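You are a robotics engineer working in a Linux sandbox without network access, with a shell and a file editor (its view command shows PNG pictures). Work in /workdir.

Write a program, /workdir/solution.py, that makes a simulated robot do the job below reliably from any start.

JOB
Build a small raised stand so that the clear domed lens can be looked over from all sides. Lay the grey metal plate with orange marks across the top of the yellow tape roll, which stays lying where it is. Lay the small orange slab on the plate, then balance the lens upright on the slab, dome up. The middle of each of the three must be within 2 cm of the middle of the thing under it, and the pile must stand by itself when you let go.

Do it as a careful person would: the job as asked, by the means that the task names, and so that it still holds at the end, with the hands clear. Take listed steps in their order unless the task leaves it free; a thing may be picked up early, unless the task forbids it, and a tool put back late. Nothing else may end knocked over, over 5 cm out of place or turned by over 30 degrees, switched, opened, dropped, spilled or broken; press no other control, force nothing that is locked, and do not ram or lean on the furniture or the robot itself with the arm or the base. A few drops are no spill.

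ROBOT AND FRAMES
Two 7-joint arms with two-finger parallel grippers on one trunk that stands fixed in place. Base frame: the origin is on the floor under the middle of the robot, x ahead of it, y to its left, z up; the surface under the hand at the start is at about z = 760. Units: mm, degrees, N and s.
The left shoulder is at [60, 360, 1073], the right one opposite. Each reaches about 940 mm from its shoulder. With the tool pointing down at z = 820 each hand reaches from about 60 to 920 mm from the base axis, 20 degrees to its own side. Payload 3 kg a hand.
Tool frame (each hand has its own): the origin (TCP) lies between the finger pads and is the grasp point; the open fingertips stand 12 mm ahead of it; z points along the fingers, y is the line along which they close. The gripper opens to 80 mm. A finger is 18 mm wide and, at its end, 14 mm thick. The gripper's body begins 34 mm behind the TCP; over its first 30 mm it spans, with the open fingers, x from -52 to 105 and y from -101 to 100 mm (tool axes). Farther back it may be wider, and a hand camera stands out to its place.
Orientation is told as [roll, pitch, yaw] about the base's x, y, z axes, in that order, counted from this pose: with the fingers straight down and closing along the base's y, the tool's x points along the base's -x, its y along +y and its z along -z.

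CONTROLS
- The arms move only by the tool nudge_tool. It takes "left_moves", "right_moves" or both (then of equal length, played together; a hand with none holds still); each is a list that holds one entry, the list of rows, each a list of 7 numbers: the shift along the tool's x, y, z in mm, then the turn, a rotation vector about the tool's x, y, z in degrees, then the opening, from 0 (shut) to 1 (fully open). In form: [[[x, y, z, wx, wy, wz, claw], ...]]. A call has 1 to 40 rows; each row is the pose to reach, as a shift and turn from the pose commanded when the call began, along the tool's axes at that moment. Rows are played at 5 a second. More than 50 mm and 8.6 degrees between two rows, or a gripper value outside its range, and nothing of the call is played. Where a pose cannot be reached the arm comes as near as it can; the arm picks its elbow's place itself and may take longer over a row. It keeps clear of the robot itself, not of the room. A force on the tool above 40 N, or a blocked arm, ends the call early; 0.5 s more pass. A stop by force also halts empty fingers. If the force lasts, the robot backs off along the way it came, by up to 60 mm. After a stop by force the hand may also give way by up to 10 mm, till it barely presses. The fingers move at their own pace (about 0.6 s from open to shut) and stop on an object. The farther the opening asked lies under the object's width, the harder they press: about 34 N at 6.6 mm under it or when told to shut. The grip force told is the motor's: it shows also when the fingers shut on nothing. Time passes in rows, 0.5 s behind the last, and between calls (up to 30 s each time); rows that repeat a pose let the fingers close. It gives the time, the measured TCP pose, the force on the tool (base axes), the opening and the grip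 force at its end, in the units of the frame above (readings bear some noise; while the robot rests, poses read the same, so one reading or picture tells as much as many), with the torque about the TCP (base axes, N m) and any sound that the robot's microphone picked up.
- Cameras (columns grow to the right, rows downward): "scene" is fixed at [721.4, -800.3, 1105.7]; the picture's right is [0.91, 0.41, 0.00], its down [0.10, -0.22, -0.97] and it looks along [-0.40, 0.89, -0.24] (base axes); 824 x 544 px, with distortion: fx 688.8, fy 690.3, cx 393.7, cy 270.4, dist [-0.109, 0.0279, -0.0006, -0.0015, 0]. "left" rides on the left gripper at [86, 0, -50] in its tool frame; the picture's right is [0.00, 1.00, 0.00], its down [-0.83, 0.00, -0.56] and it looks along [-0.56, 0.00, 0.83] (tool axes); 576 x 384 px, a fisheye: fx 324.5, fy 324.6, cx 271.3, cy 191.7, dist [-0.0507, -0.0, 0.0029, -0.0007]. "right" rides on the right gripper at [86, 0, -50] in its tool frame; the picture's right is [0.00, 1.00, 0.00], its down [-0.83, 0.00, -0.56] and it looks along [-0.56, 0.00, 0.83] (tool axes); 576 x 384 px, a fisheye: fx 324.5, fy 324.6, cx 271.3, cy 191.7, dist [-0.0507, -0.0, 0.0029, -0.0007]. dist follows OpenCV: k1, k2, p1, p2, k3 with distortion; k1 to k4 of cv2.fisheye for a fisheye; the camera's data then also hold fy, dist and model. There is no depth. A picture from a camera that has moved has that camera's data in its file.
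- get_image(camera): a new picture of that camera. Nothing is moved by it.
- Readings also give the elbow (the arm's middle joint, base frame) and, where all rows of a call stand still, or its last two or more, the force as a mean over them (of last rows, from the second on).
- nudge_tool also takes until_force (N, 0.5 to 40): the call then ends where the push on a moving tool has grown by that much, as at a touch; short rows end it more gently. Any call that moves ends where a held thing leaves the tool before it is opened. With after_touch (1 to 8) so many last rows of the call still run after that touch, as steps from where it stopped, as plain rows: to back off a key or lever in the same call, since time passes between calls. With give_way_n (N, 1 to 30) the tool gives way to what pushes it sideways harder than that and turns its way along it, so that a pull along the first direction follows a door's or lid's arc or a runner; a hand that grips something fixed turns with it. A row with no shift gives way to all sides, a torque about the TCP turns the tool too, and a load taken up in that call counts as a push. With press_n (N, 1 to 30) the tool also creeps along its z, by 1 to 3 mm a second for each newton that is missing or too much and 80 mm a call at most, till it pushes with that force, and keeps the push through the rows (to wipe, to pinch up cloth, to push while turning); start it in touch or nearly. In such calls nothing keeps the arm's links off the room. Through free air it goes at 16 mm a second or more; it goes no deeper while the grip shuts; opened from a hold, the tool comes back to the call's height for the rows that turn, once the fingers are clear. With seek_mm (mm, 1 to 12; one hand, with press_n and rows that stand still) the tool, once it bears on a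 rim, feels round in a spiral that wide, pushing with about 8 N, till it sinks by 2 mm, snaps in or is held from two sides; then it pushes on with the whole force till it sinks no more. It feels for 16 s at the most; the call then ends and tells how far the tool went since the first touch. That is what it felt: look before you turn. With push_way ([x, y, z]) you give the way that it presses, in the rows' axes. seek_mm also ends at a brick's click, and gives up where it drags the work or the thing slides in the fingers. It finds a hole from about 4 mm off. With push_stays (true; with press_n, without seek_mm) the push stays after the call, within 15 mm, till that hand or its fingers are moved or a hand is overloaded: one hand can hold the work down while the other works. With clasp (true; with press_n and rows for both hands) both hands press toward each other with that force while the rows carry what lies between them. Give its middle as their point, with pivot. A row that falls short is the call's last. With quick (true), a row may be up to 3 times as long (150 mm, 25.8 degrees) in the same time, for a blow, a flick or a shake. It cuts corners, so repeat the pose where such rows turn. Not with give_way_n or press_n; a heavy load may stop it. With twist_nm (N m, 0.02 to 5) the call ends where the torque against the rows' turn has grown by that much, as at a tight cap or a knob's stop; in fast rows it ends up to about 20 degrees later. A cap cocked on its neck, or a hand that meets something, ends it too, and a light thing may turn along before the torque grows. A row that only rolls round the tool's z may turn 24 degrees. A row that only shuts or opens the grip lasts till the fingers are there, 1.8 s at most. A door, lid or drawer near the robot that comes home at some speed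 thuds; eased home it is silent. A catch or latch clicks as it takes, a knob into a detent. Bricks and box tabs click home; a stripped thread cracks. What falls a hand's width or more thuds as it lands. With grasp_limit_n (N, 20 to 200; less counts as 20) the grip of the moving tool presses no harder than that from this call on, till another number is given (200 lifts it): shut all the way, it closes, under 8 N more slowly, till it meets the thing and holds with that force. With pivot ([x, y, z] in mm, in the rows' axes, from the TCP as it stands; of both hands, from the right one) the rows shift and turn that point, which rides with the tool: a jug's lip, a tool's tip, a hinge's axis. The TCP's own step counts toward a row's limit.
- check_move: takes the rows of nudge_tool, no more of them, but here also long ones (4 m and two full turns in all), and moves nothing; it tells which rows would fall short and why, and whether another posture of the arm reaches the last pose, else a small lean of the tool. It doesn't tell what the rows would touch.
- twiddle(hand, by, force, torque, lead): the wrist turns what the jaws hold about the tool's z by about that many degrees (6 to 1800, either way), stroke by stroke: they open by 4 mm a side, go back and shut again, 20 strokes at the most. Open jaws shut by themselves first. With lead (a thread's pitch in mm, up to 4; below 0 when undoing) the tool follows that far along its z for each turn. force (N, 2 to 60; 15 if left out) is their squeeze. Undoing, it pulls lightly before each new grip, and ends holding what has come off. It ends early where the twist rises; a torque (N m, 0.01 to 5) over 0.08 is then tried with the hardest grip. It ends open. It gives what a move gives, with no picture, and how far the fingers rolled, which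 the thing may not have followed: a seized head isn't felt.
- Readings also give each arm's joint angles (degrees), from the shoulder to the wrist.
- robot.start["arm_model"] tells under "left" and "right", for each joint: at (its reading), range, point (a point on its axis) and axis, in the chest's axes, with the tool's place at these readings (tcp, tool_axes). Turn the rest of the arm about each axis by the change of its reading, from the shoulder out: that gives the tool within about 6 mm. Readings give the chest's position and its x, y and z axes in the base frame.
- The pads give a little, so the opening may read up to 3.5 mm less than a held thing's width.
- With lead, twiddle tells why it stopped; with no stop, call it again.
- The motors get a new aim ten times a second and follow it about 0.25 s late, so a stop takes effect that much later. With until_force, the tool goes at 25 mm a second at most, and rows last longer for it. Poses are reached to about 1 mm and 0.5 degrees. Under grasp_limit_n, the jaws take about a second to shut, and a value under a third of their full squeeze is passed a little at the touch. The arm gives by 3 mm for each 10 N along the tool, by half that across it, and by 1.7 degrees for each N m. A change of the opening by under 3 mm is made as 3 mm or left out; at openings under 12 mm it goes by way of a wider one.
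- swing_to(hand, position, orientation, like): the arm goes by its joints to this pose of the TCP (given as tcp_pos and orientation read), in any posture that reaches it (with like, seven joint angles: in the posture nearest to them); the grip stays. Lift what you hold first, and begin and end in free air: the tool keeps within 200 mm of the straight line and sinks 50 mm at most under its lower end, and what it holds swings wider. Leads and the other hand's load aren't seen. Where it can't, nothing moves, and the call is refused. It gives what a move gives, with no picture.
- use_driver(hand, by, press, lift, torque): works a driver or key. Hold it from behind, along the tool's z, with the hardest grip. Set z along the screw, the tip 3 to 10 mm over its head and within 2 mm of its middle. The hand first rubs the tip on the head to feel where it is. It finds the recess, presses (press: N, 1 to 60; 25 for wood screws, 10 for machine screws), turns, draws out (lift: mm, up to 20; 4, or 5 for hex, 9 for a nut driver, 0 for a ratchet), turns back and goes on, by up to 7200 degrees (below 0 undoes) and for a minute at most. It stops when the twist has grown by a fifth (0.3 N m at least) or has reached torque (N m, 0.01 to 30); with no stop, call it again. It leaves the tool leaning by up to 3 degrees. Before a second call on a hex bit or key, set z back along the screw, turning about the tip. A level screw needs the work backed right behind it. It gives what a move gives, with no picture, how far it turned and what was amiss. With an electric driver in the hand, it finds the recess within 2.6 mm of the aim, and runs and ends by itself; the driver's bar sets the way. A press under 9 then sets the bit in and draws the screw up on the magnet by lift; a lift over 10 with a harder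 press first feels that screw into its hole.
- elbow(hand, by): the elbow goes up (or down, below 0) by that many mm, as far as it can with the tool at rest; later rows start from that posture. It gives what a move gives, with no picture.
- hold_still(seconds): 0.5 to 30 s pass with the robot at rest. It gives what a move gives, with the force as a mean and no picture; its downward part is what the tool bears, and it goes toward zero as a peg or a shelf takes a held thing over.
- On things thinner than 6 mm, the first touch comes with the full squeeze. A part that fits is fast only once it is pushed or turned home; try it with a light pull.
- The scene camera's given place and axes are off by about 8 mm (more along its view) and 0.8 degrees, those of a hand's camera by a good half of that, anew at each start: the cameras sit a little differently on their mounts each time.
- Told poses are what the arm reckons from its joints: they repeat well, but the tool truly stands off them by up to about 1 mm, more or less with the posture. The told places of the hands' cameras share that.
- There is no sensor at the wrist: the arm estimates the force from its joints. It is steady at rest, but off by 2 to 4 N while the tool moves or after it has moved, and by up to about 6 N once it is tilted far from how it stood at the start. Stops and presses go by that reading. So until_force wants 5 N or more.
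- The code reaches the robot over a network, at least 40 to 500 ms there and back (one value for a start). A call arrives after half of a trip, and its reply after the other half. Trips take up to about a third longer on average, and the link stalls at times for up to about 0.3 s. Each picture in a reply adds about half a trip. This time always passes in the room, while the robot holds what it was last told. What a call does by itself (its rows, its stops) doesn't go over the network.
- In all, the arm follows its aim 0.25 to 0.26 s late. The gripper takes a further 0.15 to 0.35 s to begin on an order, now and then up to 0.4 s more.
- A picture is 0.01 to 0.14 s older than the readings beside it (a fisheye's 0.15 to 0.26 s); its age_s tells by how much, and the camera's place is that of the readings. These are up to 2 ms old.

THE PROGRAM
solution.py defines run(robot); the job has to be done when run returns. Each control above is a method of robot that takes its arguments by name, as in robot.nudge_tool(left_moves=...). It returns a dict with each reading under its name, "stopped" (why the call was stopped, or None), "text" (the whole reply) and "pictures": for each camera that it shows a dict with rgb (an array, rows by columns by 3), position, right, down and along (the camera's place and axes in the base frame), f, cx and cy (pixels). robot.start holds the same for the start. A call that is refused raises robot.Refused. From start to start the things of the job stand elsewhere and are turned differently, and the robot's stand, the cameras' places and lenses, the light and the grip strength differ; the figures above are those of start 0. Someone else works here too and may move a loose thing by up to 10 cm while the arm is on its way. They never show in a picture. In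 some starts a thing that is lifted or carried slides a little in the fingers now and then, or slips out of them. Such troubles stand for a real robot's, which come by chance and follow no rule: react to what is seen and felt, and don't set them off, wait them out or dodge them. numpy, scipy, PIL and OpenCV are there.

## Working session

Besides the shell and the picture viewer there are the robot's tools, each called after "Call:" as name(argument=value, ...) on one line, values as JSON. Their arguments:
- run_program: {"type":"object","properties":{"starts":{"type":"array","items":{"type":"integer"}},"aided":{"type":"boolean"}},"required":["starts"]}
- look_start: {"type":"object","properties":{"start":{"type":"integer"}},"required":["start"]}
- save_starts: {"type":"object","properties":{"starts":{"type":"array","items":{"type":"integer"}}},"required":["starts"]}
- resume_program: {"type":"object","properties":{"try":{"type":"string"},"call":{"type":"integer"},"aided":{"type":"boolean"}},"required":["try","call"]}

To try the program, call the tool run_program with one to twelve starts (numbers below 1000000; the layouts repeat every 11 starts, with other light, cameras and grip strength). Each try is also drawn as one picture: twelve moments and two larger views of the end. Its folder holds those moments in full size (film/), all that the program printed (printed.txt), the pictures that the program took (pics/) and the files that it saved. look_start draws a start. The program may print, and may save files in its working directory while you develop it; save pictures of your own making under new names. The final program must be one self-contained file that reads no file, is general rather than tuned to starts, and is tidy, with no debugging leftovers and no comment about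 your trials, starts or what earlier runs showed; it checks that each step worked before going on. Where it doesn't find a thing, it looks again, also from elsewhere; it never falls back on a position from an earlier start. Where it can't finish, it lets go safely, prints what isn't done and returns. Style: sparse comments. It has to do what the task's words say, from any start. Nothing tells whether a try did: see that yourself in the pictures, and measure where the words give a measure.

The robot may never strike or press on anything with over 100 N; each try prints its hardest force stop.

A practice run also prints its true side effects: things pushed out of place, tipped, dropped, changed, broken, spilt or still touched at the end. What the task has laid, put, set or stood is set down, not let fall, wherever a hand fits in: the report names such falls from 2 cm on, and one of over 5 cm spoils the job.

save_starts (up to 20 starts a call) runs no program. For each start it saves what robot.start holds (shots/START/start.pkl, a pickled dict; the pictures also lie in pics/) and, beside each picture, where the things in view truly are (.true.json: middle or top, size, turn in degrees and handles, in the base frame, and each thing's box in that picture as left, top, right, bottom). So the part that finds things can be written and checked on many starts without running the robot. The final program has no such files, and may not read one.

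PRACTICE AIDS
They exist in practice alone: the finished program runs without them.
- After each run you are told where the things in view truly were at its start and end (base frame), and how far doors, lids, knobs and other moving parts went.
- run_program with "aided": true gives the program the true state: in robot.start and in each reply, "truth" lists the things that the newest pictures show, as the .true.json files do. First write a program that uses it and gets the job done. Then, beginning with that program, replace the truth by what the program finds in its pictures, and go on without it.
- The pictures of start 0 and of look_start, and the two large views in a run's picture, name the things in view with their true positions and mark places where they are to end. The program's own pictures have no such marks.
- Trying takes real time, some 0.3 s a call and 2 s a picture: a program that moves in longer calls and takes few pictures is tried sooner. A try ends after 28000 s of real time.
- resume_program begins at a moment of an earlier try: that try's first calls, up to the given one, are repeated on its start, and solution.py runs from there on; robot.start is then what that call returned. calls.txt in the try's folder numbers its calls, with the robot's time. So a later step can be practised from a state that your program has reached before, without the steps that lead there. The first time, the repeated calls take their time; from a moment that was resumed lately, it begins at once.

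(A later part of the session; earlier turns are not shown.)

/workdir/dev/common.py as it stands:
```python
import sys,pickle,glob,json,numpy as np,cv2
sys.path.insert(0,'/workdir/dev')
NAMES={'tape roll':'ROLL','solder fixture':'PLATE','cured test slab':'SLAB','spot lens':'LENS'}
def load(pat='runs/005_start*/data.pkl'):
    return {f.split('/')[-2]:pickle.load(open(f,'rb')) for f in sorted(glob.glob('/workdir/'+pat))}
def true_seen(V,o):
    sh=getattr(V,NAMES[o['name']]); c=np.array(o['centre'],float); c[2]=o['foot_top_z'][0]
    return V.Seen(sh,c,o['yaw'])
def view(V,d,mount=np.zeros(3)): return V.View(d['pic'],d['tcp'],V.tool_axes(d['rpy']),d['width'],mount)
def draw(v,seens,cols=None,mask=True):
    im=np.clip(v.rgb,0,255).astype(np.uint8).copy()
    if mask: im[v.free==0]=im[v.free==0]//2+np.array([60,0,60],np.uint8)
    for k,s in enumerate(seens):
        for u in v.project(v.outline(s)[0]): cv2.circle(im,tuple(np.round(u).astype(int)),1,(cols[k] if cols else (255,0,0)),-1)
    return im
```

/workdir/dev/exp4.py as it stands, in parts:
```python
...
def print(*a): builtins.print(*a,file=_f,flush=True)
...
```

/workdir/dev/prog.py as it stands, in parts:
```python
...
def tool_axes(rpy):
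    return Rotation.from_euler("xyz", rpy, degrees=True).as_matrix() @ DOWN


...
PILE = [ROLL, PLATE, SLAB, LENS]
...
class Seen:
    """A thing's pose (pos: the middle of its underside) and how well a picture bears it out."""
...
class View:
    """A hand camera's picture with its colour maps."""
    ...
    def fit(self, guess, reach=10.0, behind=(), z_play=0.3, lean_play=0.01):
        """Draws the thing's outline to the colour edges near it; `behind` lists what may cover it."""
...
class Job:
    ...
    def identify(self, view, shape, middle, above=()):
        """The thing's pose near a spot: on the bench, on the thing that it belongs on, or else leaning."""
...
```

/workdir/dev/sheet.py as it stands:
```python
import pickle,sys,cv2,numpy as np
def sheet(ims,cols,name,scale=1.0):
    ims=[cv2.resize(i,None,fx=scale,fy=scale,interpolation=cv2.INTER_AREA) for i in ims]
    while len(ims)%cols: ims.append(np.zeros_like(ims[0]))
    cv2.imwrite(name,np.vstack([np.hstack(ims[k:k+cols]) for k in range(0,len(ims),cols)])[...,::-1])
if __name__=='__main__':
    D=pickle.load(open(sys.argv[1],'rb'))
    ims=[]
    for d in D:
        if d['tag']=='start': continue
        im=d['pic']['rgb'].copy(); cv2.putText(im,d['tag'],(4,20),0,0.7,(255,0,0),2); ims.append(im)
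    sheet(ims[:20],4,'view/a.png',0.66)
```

```bash
cd /workdir; cut -c1-200 runs/008_start41/log.txt | sed -n '15,200p' | grep -v '^> p\|^> carry\|^< carry\|^< pick'
```

```text
    t17.6 l [443.8, 9.5, 888.1, 0.1, 0.0, -43.5] w80.1 F[1.4, 0.7, -0.1] 
    pic 4 fixture [307.0, 86.0, 766.0] y180 t0; roll [445.0, 13.0, 767.0] y-76 t0; slab [424.0, 128.0, 768.0] y40 t0; lens [305.0, -6.0, 770.0] y177 t0
< observe [view, {<lens [302.1, -8.3, 760.1] y-0 l[-0.0, 0.0] s1.00 v0.64>, <slab [421.9, 128.1, 760.0] y40 l[0.0, 0.0] s1.00 v0.43>, <tape roll [443.0, 12.6, 760.5] y0 l[-0.0, -0.0] s1.00 v1.00>}]
> observe [left, [302.0, 79.0]]
    t20.1 l [302.4, 79.9, 889.9, 0.1, -0.1, -49.6] w80.1 F[0.2, -0.6, 0.0] 
    pic 5 fixture [307.0, 86.0, 766.0] y180 t0; roll [445.0, 13.0, 767.0] y-76 t0; slab [424.0, 128.0, 768.0] y40 t0; lens [305.0, -6.0, 770.0] y177 t0
< observe [view, {<lens [303.3, -6.6, 760.0] y-0 l[0.0, 0.0] s1.00 v1.00>, <slab [419.9, 128.6, 759.8] y40 l[0.0, 0.0] s1.00 v1.00>, <plate [305.0, 85.7, 760.0] y0 l[0.0, 0.0] s1.00 v1.00>, <tape roll
< plan_grasp Grasp(turn=0, width=60, gap=10, slide=np.float64(0.0), height=3)
    t23.2 l [305.8, 85.2, 807.7, 0.4, -0.3, 0.3] w80.1 F[0.5, 0.0, 1.7] 
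    pic 6 fixture [307.0, 86.0, 766.0] y180 t0; roll [445.0, 13.0, 767.0] y-76 t0; slab [424.0, 128.0, 768.0] y40 t0; lens [305.0, -6.0, 770.0] y177 t0
    t24.7 l [306.8, 85.5, 805.2, -0.2, 0.3, 0.1] w80.1 F[0.3, -0.2, 1.6] 
    t27.1 l [306.3, 85.5, 775.4, -0.2, 0.3, 0.1] w80.1 F[2.0, -0.5, 2.2] 
    t29.4 l [307.2, 85.5, 775.3, -0.1, -0.3, 0.1] w59.6 F[1.6, -0.2, 1.5] 
    t31.0 l [307.4, 85.8, 813.0, -0.1, 0.3, 0.1] w59.6 F[0.7, 0.2, -3.0] 
    t33.4 l [442.5, 11.6, 813.2, 0.0, 0.0, 0.1] w59.6 F[-0.3, 1.3, -1.4] 
    pic 7 fixture [442.0, 12.0, 804.0] y180 t0; roll [445.0, 13.0, 767.0] y-76 t0; slab [424.0, 128.0, 768.0] y40 t0; lens [305.0, -6.0, 770.0] y177 t0
    t34.9 l [442.4, 11.8, 813.4, 0.0, 0.0, 0.1] w59.6 F[-0.4, 1.1, -1.4] 
> let_go []
    t38.6 l [442.7, 11.8, 789.6, 0.0, -0.1, 0.1] w59.6 F[0.2, 0.6, 1.1] stopped in row 15 (left hand): the force on the tool changed
    t40.4 l [442.7, 11.9, 789.6, 0.0, -0.1, 0.1] w79.6 F[0.7, 0.6, 0.8] 
    t41.9 l [442.5, 12.7, 889.7, -0.1, -0.1, 0.1] w79.6 F[0.0, -0.4, -1.3] 
> observe [left, [442.7, 11.9]]
    t43.9 l [443.3, 10.9, 890.5, 0.0, -0.1, -43.9] w79.6 F[0.6, -0.2, 0.7] 
    pic 8 fixture [442.0, 12.0, 780.0] y180 t0; roll [445.0, 12.0, 767.0] y-76 t0; slab [424.0, 128.0, 768.0] y40 t0; lens [305.0, -6.0, 770.0] y177 t0
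< observe [view, {<lens [302.0, -8.5, 760.1] y0 l[0.0, 0.0] s0.98 v0.68>, <slab [421.6, 127.7, 760.0] y40 l[0.0, 0.0] s1.00 v0.43>, <plate [440.5, 11.6, 774.0] y0 l[0.0, -0.0] s1.00 v0.97>, <tape roll
> observe [left, [424.0, 124.4]]
    t46.3 l [423.8, 125.7, 890.3, 0.0, 0.0, -36.3] w79.6 F[1.9, -1.2, 0.6] 
    pic 9 fixture [442.0, 12.0, 780.0] y180 t0; roll [445.0, 12.0, 767.0] y-76 t0; slab [424.0, 128.0, 768.0] y40 t0; lens [305.0, -6.0, 770.0] y177 t0
< observe [view, {<lens [302.3, -9.6, 760.1] y-0 l[-0.0, 0.0] s1.00 v1.00>, <slab [421.9, 127.4, 760.0] y40 l[0.0, 0.0] s1.00 v1.00>, <plate [441.1, 10.7, 773.8] y1 l[0.0, 0.0] s0.98 v0.93>, <tape rol
< plan_grasp Grasp(turn=0, width=36, gap=10, slide=np.float64(0.0), height=3)
    t50.1 l [422.2, 127.2, 807.7, 0.6, 0.1, 40.5] w55.7 F[0.1, -0.5, 2.3] 
    pic 10 fixture [442.0, 12.0, 780.0] y180 t0; roll [445.0, 12.0, 767.0] y-76 t0; slab [424.0, 128.0, 768.0] y40 t0; lens [305.0, -6.0, 770.0] y177 t0
    t51.5 l [423.6, 125.8, 805.1, -0.2, 0.0, 39.8] w55.7 F[0.5, -0.9, 1.8] 
    t53.9 l [423.7, 126.2, 774.9, -0.1, 0.0, 39.8] w55.7 F[0.4, -1.4, 2.3] 
    t56.1 l [423.6, 126.2, 775.0, -0.1, 0.0, 39.8] w32.6 F[0.6, -1.3, 2.4] 
    t57.5 l [423.2, 126.6, 813.2, -0.1, 0.0, 39.8] w32.6 F[0.4, -0.7, -0.7] 
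    t59.7 l [440.7, 11.4, 813.1, 0.1, 0.0, 0.1] w32.6 F[0.5, 0.0, -0.5] 
    pic 11 fixture [442.0, 12.0, 780.0] y180 t0; roll [445.0, 12.0, 767.0] y-76 t0; slab [442.0, 11.0, 805.0] y0 t0; lens [305.0, -6.0, 770.0] y177 t0
    t61.3 l [438.4, 11.1, 812.5, 0.1, -0.1, 0.2] w32.6 F[1.7, -0.4, 0.0] 
> let_go []
    t63.8 l [438.0, 11.4, 800.9, 0.1, 0.0, 0.2] w32.6 F[0.9, -1.1, 1.8] stopped in row 8 (left hand): the force on the tool changed 
    t65.6 l [438.0, 11.4, 800.9, 0.1, 0.0, 0.2] w55.4 F[0.9, -1.3, 1.0] 
    t67.0 l [437.3, 11.7, 890.2, 0.1, 0.0, 0.2] w55.4 F[0.8, 0.4, -0.7] 
> observe [left, [443.6, 13.3]]
    t69.1 l [443.7, 12.8, 889.8, 0.2, 0.0, -43.8] w79.4 F[0.0, -0.1, 0.5] 
    pic 12 fixture [443.0, 12.0, 780.0] y180 t0; roll [445.0, 12.0, 767.0] y-76 t0; slab [439.0, 12.0, 794.0] y0 t0; lens [305.0, -6.0, 770.0] y177 t0
< observe [view, {<lens [302.2, -8.2, 760.1] y-0 l[-0.0, 0.0] s0.98 v0.69>, <slab [437.7, 11.5, 785.9] y0 l[0.0, 0.0] s0.89 v1.00>, <plate [440.8, 10.8, 774.0] y0 l[-0.0, -0.0] s1.00 v0.79>, <tape rol
> observe [left, [301.8, -8.2]]
    t71.8 l [301.6, -7.0, 889.8, 0.0, -0.2, -55.3] w79.4 F[1.7, -0.4, 0.0] 
    pic 13 fixture [443.0, 12.0, 780.0] y180 t0; roll [445.0, 12.0, 767.0] y-76 t0; slab [439.0, 12.0, 794.0] y0 t0; lens [305.0, -6.0, 770.0] y177 t0
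< observe [view, {<lens [302.7, -6.5, 760.1] y0 l[-0.0, -0.0] s1.00 v1.00>, <slab [432.7, 12.8, 785.9] y-2 l[0.0, 0.0] s0.88 v0.96>}]
< plan_grasp Grasp(turn=120, width=42, gap=10, slide=0, height=0)
    t74.3 l [302.6, -7.4, 808.3, -0.2, 0.3, -60.4] w63.6 F[0.7, -0.1, 1.7] 
    pic 14 fixture [443.0, 12.0, 780.0] y180 t0; roll [445.0, 12.0, 767.0] y-76 t0; slab [439.0, 12.0, 794.0] y0 t0; lens [305.0, -6.0, 770.0] y177 t0
    t75.7 l [304.6, -5.5, 805.5, 0.0, -0.4, -59.9] w63.6 F[0.8, -1.0, 1.4] 
    t77.7 l [304.9, -4.9, 778.2, 0.2, 0.1, -59.9] w63.6 F[1.2, -0.4, 0.4] 
    t79.8 l [305.4, -5.0, 772.7, -0.1, 0.3, -59.9] w63.6 F[0.4, 0.6, 1.2] stopped in row 7 (left hand): the force on the tool changed 
    t82.2 l [304.9, -5.0, 772.7, -0.1, 0.3, -59.9] w40.3 F[0.5, 0.1, 0.8] 
    t83.6 l [304.6, -4.4, 810.3, -0.4, -0.2, -59.8] w40.3 F[0.2, -0.3, -1.7] 
    t86.8 l [437.5, 10.6, 827.7, 0.3, -0.5, -0.2] w40.3 F[-1.6, -0.5, 0.3] 
    pic 15 fixture [443.0, 12.0, 780.0] y180 t0; roll [445.0, 12.0, 767.0] y-76 t0; slab [439.0, 12.0, 794.0] y0 t0; lens [439.0, 11.0, 826.0] y-123 t1
    t88.4 l [449.2, 10.3, 827.4, -0.2, 0.1, -0.1] w40.3 F[-1.1, -0.2, 1.3] 
> let_go []
    t91.1 l [449.1, 10.0, 814.2, -0.2, 0.0, -0.1] w40.5 F[-0.1, 0.3, 2.5] stopped in row 10 (left hand): the force on the tool changed
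    t92.9 l [449.1, 10.0, 814.2, -0.2, 0.0, -0.1] w61.6 F[0.2, 0.3, 0.9] 
    t94.3 l [449.1, 10.9, 889.3, -0.2, 0.1, -0.1] w61.6 F[0.4, -0.4, -0.6] 
> observe [left, [443.6, 13.2]]
    t96.3 l [444.1, 12.4, 890.5, 0.0, 0.1, -43.4] w79.4 F[1.4, 0.3, 0.1] 
    pic 16 fixture [443.0, 12.0, 780.0] y180 t0; roll [445.0, 12.0, 767.0] y-76 t0; slab [440.0, 12.0, 794.0] y0 t0; lens [451.0, 10.0, 812.0] y-123 t0
< observe [view, {<lens [451.1, 9.7, 801.4] y0 l[-0.0, -5.0] s0.99 v0.78>, <slab [438.4, 11.5, 786.0] y-0 l[-0.0, 0.0] s0.84 v0.61>, <plate [441.0, 11.0, 774.0] y0 l[0.0, -0.0] s0.98 v0.68>, <tape rol
> observe [left, [451.1, 9.7]]
    t98.4 l [450.5, 9.7, 889.7, 0.0, 0.1, -43.3] w79.4 F[-0.4, 1.0, 0.7] 
    pic 17 fixture [443.0, 12.0, 780.0] y180 t0; roll [445.0, 12.0, 767.0] y-76 t0; slab [440.0, 12.0, 794.0] y0 t0; lens [451.0, 10.0, 812.0] y-123 t0
< observe [view, {<lens [450.0, 9.8, 802.1] y-0 l[-0.0, -0.0] s0.97 v0.75>, <slab [438.1, 11.4, 786.0] y-0 l[-0.0, 0.0] s0.83 v0.60>, <plate [440.8, 10.9, 774.1] y0 l[0.0, -0.0] s0.97 v0.72>, <tape ro
< plan_grasp Grasp(turn=135, width=42, gap=10, slide=0, height=0)
    t101.1 l [450.5, 9.7, 850.5, 0.0, 0.3, -45.1] w63.6 F[0.4, -0.4, 1.0] 
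    pic 18 fixture [443.0, 12.0, 780.0] y180 t0; roll [445.0, 12.0, 767.0] y-76 t0; slab [440.0, 12.0, 794.0] y0 t0; lens [451.0, 10.0, 812.0] y-123 t0
    t102.6 l [450.3, 10.1, 846.8, 0.0, -0.4, -45.1] w63.6 F[0.3, -1.6, 1.3] 
    t104.6 l [450.7, 10.3, 819.5, 0.0, 0.2, -45.1] w63.6 F[1.5, 1.0, 0.8] 
    t106.7 l [451.2, 10.0, 814.3, 0.0, 0.1, -45.1] w63.6 F[0.6, 1.0, 2.3] stopped in row 6 (left hand): the force on the tool changed 
    t108.9 l [451.1, 9.9, 814.6, 0.0, 0.1, -45.1] w39.6 F[0.6, 0.7, 1.4] 
    t109.9 l [450.9, 9.9, 825.9, 0.0, 0.1, -45.2] w39.6 F[0.3, 0.0, -0.9] 
    t112.0 l [438.5, 12.3, 826.0, -0.4, -0.3, 0.0] w39.6 F[0.9, -0.4, -0.2] 
    pic 19 fixture [443.0, 12.0, 780.0] y180 t0; roll [446.0, 13.0, 767.0] y-76 t0; slab [440.0, 12.0, 794.0] y0 t0; lens [439.0, 13.0, 824.0] y-78 t1
    t113.8 l [439.1, 10.8, 813.8, 0.1, 0.0, 0.0] w39.6 F[-1.8, 1.0, 9.0] 
    t117.0 l [451.1, 9.9, 811.4, 0.2, 0.0, -89.1] w39.6 F[-0.7, -2.0, 7.3] 
    pic 20 fixture [453.0, 6.0, 780.0] y106 t0; roll [452.0, 6.0, 767.0] y-127 t0; slab [451.0, 9.0, 794.0] y-79 t0; lens [451.0, 10.0, 812.0] y-164 t0
    t118.7 l [451.9, 8.7, 811.1, -0.1, 0.0, -89.2] w39.6 F[-1.6, 1.1, 9.9] 
> let_go []
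    t120.1 l [451.9, 8.4, 811.4, 0.0, -0.1, -89.2] w39.6 F[-1.2, -0.9, 2.7] stopped in row 3 (left hand): the force on the tool changed 
    t121.8 l [450.8, 9.3, 810.5, 0.0, -0.1, -89.2] w62.5 F[-0.2, -1.8, 0.8] 
    t123.2 l [452.1, 9.4, 889.9, -0.1, -0.1, -89.2] w62.5 F[0.2, -0.4, -0.7] 
> observe [left, [443.7, 13.1]]
    t125.2 l [443.4, 12.3, 890.4, 0.0, 0.2, -43.6] w80.1 F[1.0, -0.8, -0.5] 
    pic 21 fixture [453.0, 5.0, 780.0] y106 t0; roll [452.0, 5.0, 767.0] y-127 t0; slab [451.0, 8.0, 794.0] y-80 t0; lens [451.0, 9.0, 812.0] y-164 t0
< observe [view, {<lens [450.1, 9.0, 802.1] y-44 l[-0.0, -0.0] s0.97 v0.94>, <slab [449.9, 8.0, 786.0] y101 l[0.0, 0.0] s0.80 v0.64>, <plate [451.5, 5.2, 774.0] y106 l[0.0, 0.0] s1.00 v0.79>, <tape ro
> let_go []
    t127.9 l [443.1, 12.6, 1000.0, 0.0, 0.2, -43.9] w80.1 F[-0.2, -0.8, -1.0] 
    t131.1 l [347.2, 499.3, 1080.0, -0.1, -0.1, 0.1] w80.1 F[0.5, -1.5, -0.2] 
```

```bash
cd /workdir && cut -c1-200 runs/008_start40/log.txt | sed -n '15,80p' | grep -v '^> p\|^> carry\|^< carry\|^< pick'
```

```text
    t17.0 l [350.9, 499.6, 1078.8, -0.1, 0.1, -0.2] w79.9 F[1.1, -0.8, 0.1] 
    t19.5 r [559.2, -226.8, 890.8, -0.1, 0.0, 1.8] w79.9 F[0.0, -1.5, 1.1] 
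    pic 4 fixture [314.0, -82.0, 766.0] y-180 t0; roll [562.0, -223.0, 768.0] y-110 t1; slab [369.0, 16.0, 768.0] y-156 t0; lens [300.0, 303.0, 770.0] y76 t0
< observe [view, {<tape roll [562.7, -223.9, 760.4] y0 l[0.0, -0.0] s1.00 v1.00>}]
> observe [right, [311.4, -83.6]]
    t22.3 r [311.9, -84.5, 891.2, 0.3, -0.4, 28.4] w79.9 F[0.0, -2.1, 2.1] 
    pic 5 fixture [314.0, -82.0, 766.0] y-180 t0; roll [562.0, -223.0, 768.0] y-110 t1; slab [369.0, 16.0, 768.0] y-156 t0; lens [300.0, 303.0, 770.0] y76 t0
< observe [view, {<slab [369.6, 14.9, 759.9] y25 l[-0.0, 0.0] s1.00 v1.00>, <plate [314.8, -82.3, 759.8] y-0 l[-0.0, 0.0] s1.00 v1.00>, <tape roll [561.8, -226.2, 760.5] y0 l[-0.0, -0.0] s0.96 v1.00>}
< plan_grasp Grasp(turn=0, width=60, gap=10, slide=np.float64(0.0), height=3)
    t24.6 r [313.9, -82.3, 807.1, -0.5, 0.1, -0.4] w79.9 F[-0.7, -1.0, 0.3] 
    pic 6 fixture [314.0, -82.0, 766.0] y-180 t0; roll [562.0, -223.0, 768.0] y-110 t1; slab [369.0, 16.0, 768.0] y-156 t0; lens [300.0, 303.0, 770.0] y76 t0
    t25.7 r [314.6, -81.3, 805.5, 0.1, 0.2, -0.2] w79.9 F[0.0, -1.6, 0.5] 
    t28.0 r [314.4, -81.7, 775.1, 0.2, -0.1, -0.2] w79.9 F[-0.8, -1.5, 0.0] 
    t30.5 r [314.3, -81.6, 775.2, 0.2, -0.2, -0.2] w59.7 F[-1.3, -2.1, 2.6] 
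    t31.8 r [314.9, -82.0, 812.4, 0.1, 0.3, -0.2] w59.7 F[0.5, -0.4, -1.4] 
    t34.9 r [562.9, -223.4, 814.8, 0.0, 0.1, -0.1] w59.4 F[-1.0, -0.9, -0.6] 
    pic 7 fixture [562.0, -224.0, 799.0] y180 t0; roll [562.0, -223.0, 768.0] y-110 t1; slab [369.0, 16.0, 768.0] y-156 t0; lens [300.0, 303.0, 770.0] y76 t0
    t36.2 r [561.3, -222.3, 814.6, 0.0, 0.0, -0.1] w59.4 F[-0.5, -1.2, 0.7] 
> let_go []
    t39.2 r [561.9, -222.1, 797.1, 0.1, 0.0, -0.1] w59.4 F[1.1, -0.8, 0.9] stopped in row 12 (right hand): the force on the tool change
    t40.9 r [560.8, -222.2, 796.9, 0.1, 0.0, -0.1] w79.4 F[1.4, -0.4, 0.8] 
    t42.4 r [560.2, -222.1, 889.7, 0.1, 0.0, -0.1] w79.4 F[0.1, -2.0, -1.4] 
> observe [right, [561.3, -223.3]]
    t43.2 r [561.7, -222.9, 890.0, -0.2, -0.1, 2.3] w79.4 F[0.3, -2.5, 0.4] 
    pic 8 fixture [561.0, -222.0, 781.0] y179 t1; roll [562.0, -223.0, 768.0] y-110 t1; slab [369.0, 16.0, 768.0] y-156 t0; lens [300.0, 303.0, 770.0] y76 t0
< observe [view, {<plate [561.3, -223.4, 773.9] y-1 l[-0.0, 0.0] s0.99 v1.00>, <tape roll [562.8, -224.7, 760.1] y-0 l[0.0, -0.0] s1.00 v0.26>}]
> observe [right, [364.7, 15.4]]
    t46.4 r [365.0, 15.9, 890.4, -0.2, 0.1, 30.8] w79.4 F[-0.2, -1.8, 0.9] 
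    pic 9 fixture [561.0, -222.0, 781.0] y179 t1; roll [562.0, -223.0, 768.0] y-110 t1; slab [369.0, 16.0, 768.0] y-156 t0; lens [300.0, 303.0, 770.0] y76 t0
< observe [view, {<lens [301.5, 302.8, 760.1] y0 l[0.0, 0.0] s0.99 v1.00>, <slab [369.2, 15.5, 760.0] y24 l[-0.0, 0.0] s1.00 v1.00>, <tape roll [562.2, -228.1, 760.1] y-0 l[0.0, -0.0] s0.86 v0.22>}]
< plan_grasp Grasp(turn=90, width=50, gap=10, slide=0, height=3)
    t49.9 r [370.3, 15.4, 807.3, -0.1, -0.2, 114.3] w69.9 F[-0.4, 0.0, 0.9] 
    pic 10 fixture [561.0, -222.0, 781.0] y179 t1; roll [562.0, -223.0, 768.0] y-110 t1; slab [369.0, 16.0, 768.0] y-156 t0; lens [300.0, 303.0, 770.0] y76 t0
    t51.0 r [370.4, 15.9, 805.1, -0.1, -0.2, 114.0] w69.9 F[-0.8, 0.3, 2.0] 
    t53.3 r [369.8, 15.8, 775.2, 0.0, 0.1, 113.7] w69.9 F[1.0, -1.4, 1.8] 
    t56.1 r [369.7, 15.6, 775.0, 0.0, 0.1, 113.7] w46.2 F[1.0, -1.4, 1.8] 
    t57.4 r [369.7, 15.4, 812.5, 0.1, 0.1, 113.7] w46.2 F[-1.1, -0.4, 0.6] 
    t60.7 r [536.1, -187.2, 813.6, 0.0, -0.2, 92.2] w22.4 F[0.6, -0.9, 0.8] stopped in row 13 (right hand): the held thing left the tool
> let_go []
    t63.2 r [536.3, -187.3, 799.7, 0.0, -0.2, 92.2] w0.0 F[0.1, -2.5, 2.8] stopped in row 9 (right hand): the force on the tool changed
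    t65.3 r [535.9, -187.3, 799.6, -0.3, -0.1, 92.1] w69.9 F[0.0, -1.6, 3.7] 
    t66.7 r [535.9, -187.4, 890.1, -0.1, -0.1, 92.1] w69.9 F[0.7, -1.5, -1.2] 
> observe [right, [562.8, -224.7]]
    t69.8 r [563.7, -224.5, 889.7, 0.1, 0.2, 2.0] w79.9 F[-0.3, -2.4, 1.2] 
    pic 11 fixture [583.0, -222.0, 781.0] y166 t1; roll [585.0, -223.0, 768.0] y-123 t1; slab [503.0, -142.0, 768.0] y-174 t0; lens [300.0, 303.0, 770.0] y76 t0
< observe [view, {<lens [569.6, -233.0, 781.4] y-0 l[-22.0, -15.0] s0.87 v0.43>, <slab [504.1, -142.7, 759.9] y6 l[-0.0, 0.0] s0.99 v1.00>, <plate [584.0, -224.0, 773.9] y166 l[-0.0, 0.0] s1.00 v0.89>
> observe [right, [504.1, -142.7]]
    t72.0 r [503.4, -142.7, 889.0, -0.4, -0.1, 11.1] w79.9 F[0.6, -1.3, 0.7] 
    pic 12 fixture [583.0, -222.0, 781.0] y166 t1; roll [585.0, -223.0, 768.0] y-123 t1; slab [503.0, -142.0, 768.0] y-174 t0; lens [300.0, 303.0, 770.0] y76 t0
< observe [view, {<lens [566.7, -230.0, 781.4] y-0 l[-22.0, -15.0] s0.92 v0.51>, <slab [503.3, -142.1, 759.9] y6 l[-0.0, 0.0] s1.00 v1.00>, <plate [584.6, -223.3, 774.0] y166 l[0.0, 0.0] s0.98 v0.65>,
< plan_grasp Grasp(turn=0, width=36, gap=10, slide=np.float64(0.0), height=3)
    t74.2 r [503.7, -141.4, 813.0, 0.1, 0.0, 5.7] w55.9 F[0.0, 0.3, 1.1] 
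    pic 13 fixture [583.0, -222.0, 781.0] y166 t1; roll [585.0, -223.0, 768.0] y-123 t1; slab [503.0, -142.0, 768.0] y-174 t0; lens [300.0, 303.0, 770.0] y76 t0
```

```bash
cd /workdir && cat > dev/rp.py <<'EOF'
from common import *
import prog as V
from sheet import sheet
def views(run): return pickle.load(open(f'/workdir/runs/{run}/data.pkl','rb'))['views']
def mk(d): return V.View(d['pic'],d['tcp'],V.tool_axes(d['rpy']),d['width'],d['mount'])
def truth(d): return {true_seen(V,o).shape:true_seen(V,o) for o in d['truth'].values()}
def known(d):
    S={s.name:s for s in V.PILE}
    return {S[k]:V.Seen(S[n],p,y,l) for k,(n,p,y,l) in d['known'].items()}
def f(a): return 'None' if a is None else f"<{a.shape.name} {np.round(a.pos,1).tolist()} y{a.yaw:.0f} l{np.round(a.lean).tolist()} s{a.score:.2f} v{a.visible:.2f}>"
EOF
cat > dev/t1.py <<'EOF'
from rp import *
D=views('008_start41'); ims=[]
for k in (7,11,15,19):
    d=D[k]; v=mk(d); T=truth(d); job=V.Job.__new__(V.Job); job.known=known(d)
    sh={7:V.PLATE,11:V.SLAB}.get(k,V.LENS); un=V.PILE[V.PILE.index(sh)-1]
    h=v.fit(T[sh],8,z_play=3); s=job.identify(v,un,job.known[un].xy,[h])
    print(k,f(T[sh]),f(h),'\n  ',f(T[un]),f(job.known[un]),f(s), f(v.fit(T[un],6,[h])))
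    ims.append(draw(v,[h,s],[(255,0,0),(0,0,255)]))
sheet(ims,2,'view/a.png',1.2)
EOF
python dev/t1.py
```

```text
7 <plate [442.0, 12.0, 798.0] y180 l[0.0, 0.0] s0.00 v0.00> <plate [442.7, 11.5, 797.6] y180 l[-0.0, 0.0] s1.00 v0.49> 
   <tape roll [445.0, 13.0, 760.0] y-76 l[0.0, 0.0] s0.00 v0.00> <tape roll [443.0, 12.6, 760.5] y0 l[-0.0, -0.0] s0.00 v0.00> <tape roll [442.7, 11.9, 760.0] y0 l[0.0, 0.0] s1.00 v0.22> <tape roll [442.7, 11.8, 760.0] y-76 l[-0.0, 0.0] s1.00 v0.22>
11 <slab [442.0, 11.0, 797.0] y0 l[0.0, 0.0] s0.00 v0.00> <slab [444.5, 11.0, 795.5] y0 l[0.0, -0.0] s0.87 v0.39> 
   <plate [442.0, 12.0, 774.0] y180 l[0.0, 0.0] s0.00 v0.00> <plate [440.5, 11.6, 774.0] y0 l[0.0, -0.0] s0.00 v0.00> <plate [441.8, 11.0, 774.0] y-0 l[-0.0, -0.0] s1.00 v0.54> <plate [441.7, 11.0, 774.0] y180 l[-0.0, -0.0] s1.00 v0.54>
15 <lens [439.0, 11.0, 815.0] y-123 l[0.0, 0.0] s0.00 v0.00> <lens [438.6, 10.8, 815.7] y-123 l[0.0, -0.0] s0.88 v0.35> 
   <slab [439.0, 12.0, 786.0] y0 l[0.0, 0.0] s0.00 v0.00> <slab [437.7, 11.5, 785.9] y0 l[0.0, 0.0] s0.00 v0.00> <slab [450.3, 10.3, 759.9] y91 l[0.0, -0.0] s0.81 v0.74> <slab [439.1, 11.0, 786.0] y1 l[0.0, -0.0] s0.81 v0.51>
19 <lens [439.0, 13.0, 813.0] y-78 l[0.0, 0.0] s0.00 v0.00> <lens [437.7, 12.3, 814.2] y-78 l[-0.0, -0.0] s0.88 v0.38> 
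   <slab [440.0, 12.0, 786.0] y0 l[0.0, 0.0] s0.00 v0.00> <slab [438.1, 11.4, 786.0] y-0 l[-0.0, 0.0] s0.00 v0.00> <slab [451.2, 10.2, 759.9] y91 l[0.0, -0.0] s0.80 v0.68> <slab [439.7, 11.4, 786.0] y0 l[0.0, 0.0] s0.80 v0.49>
```

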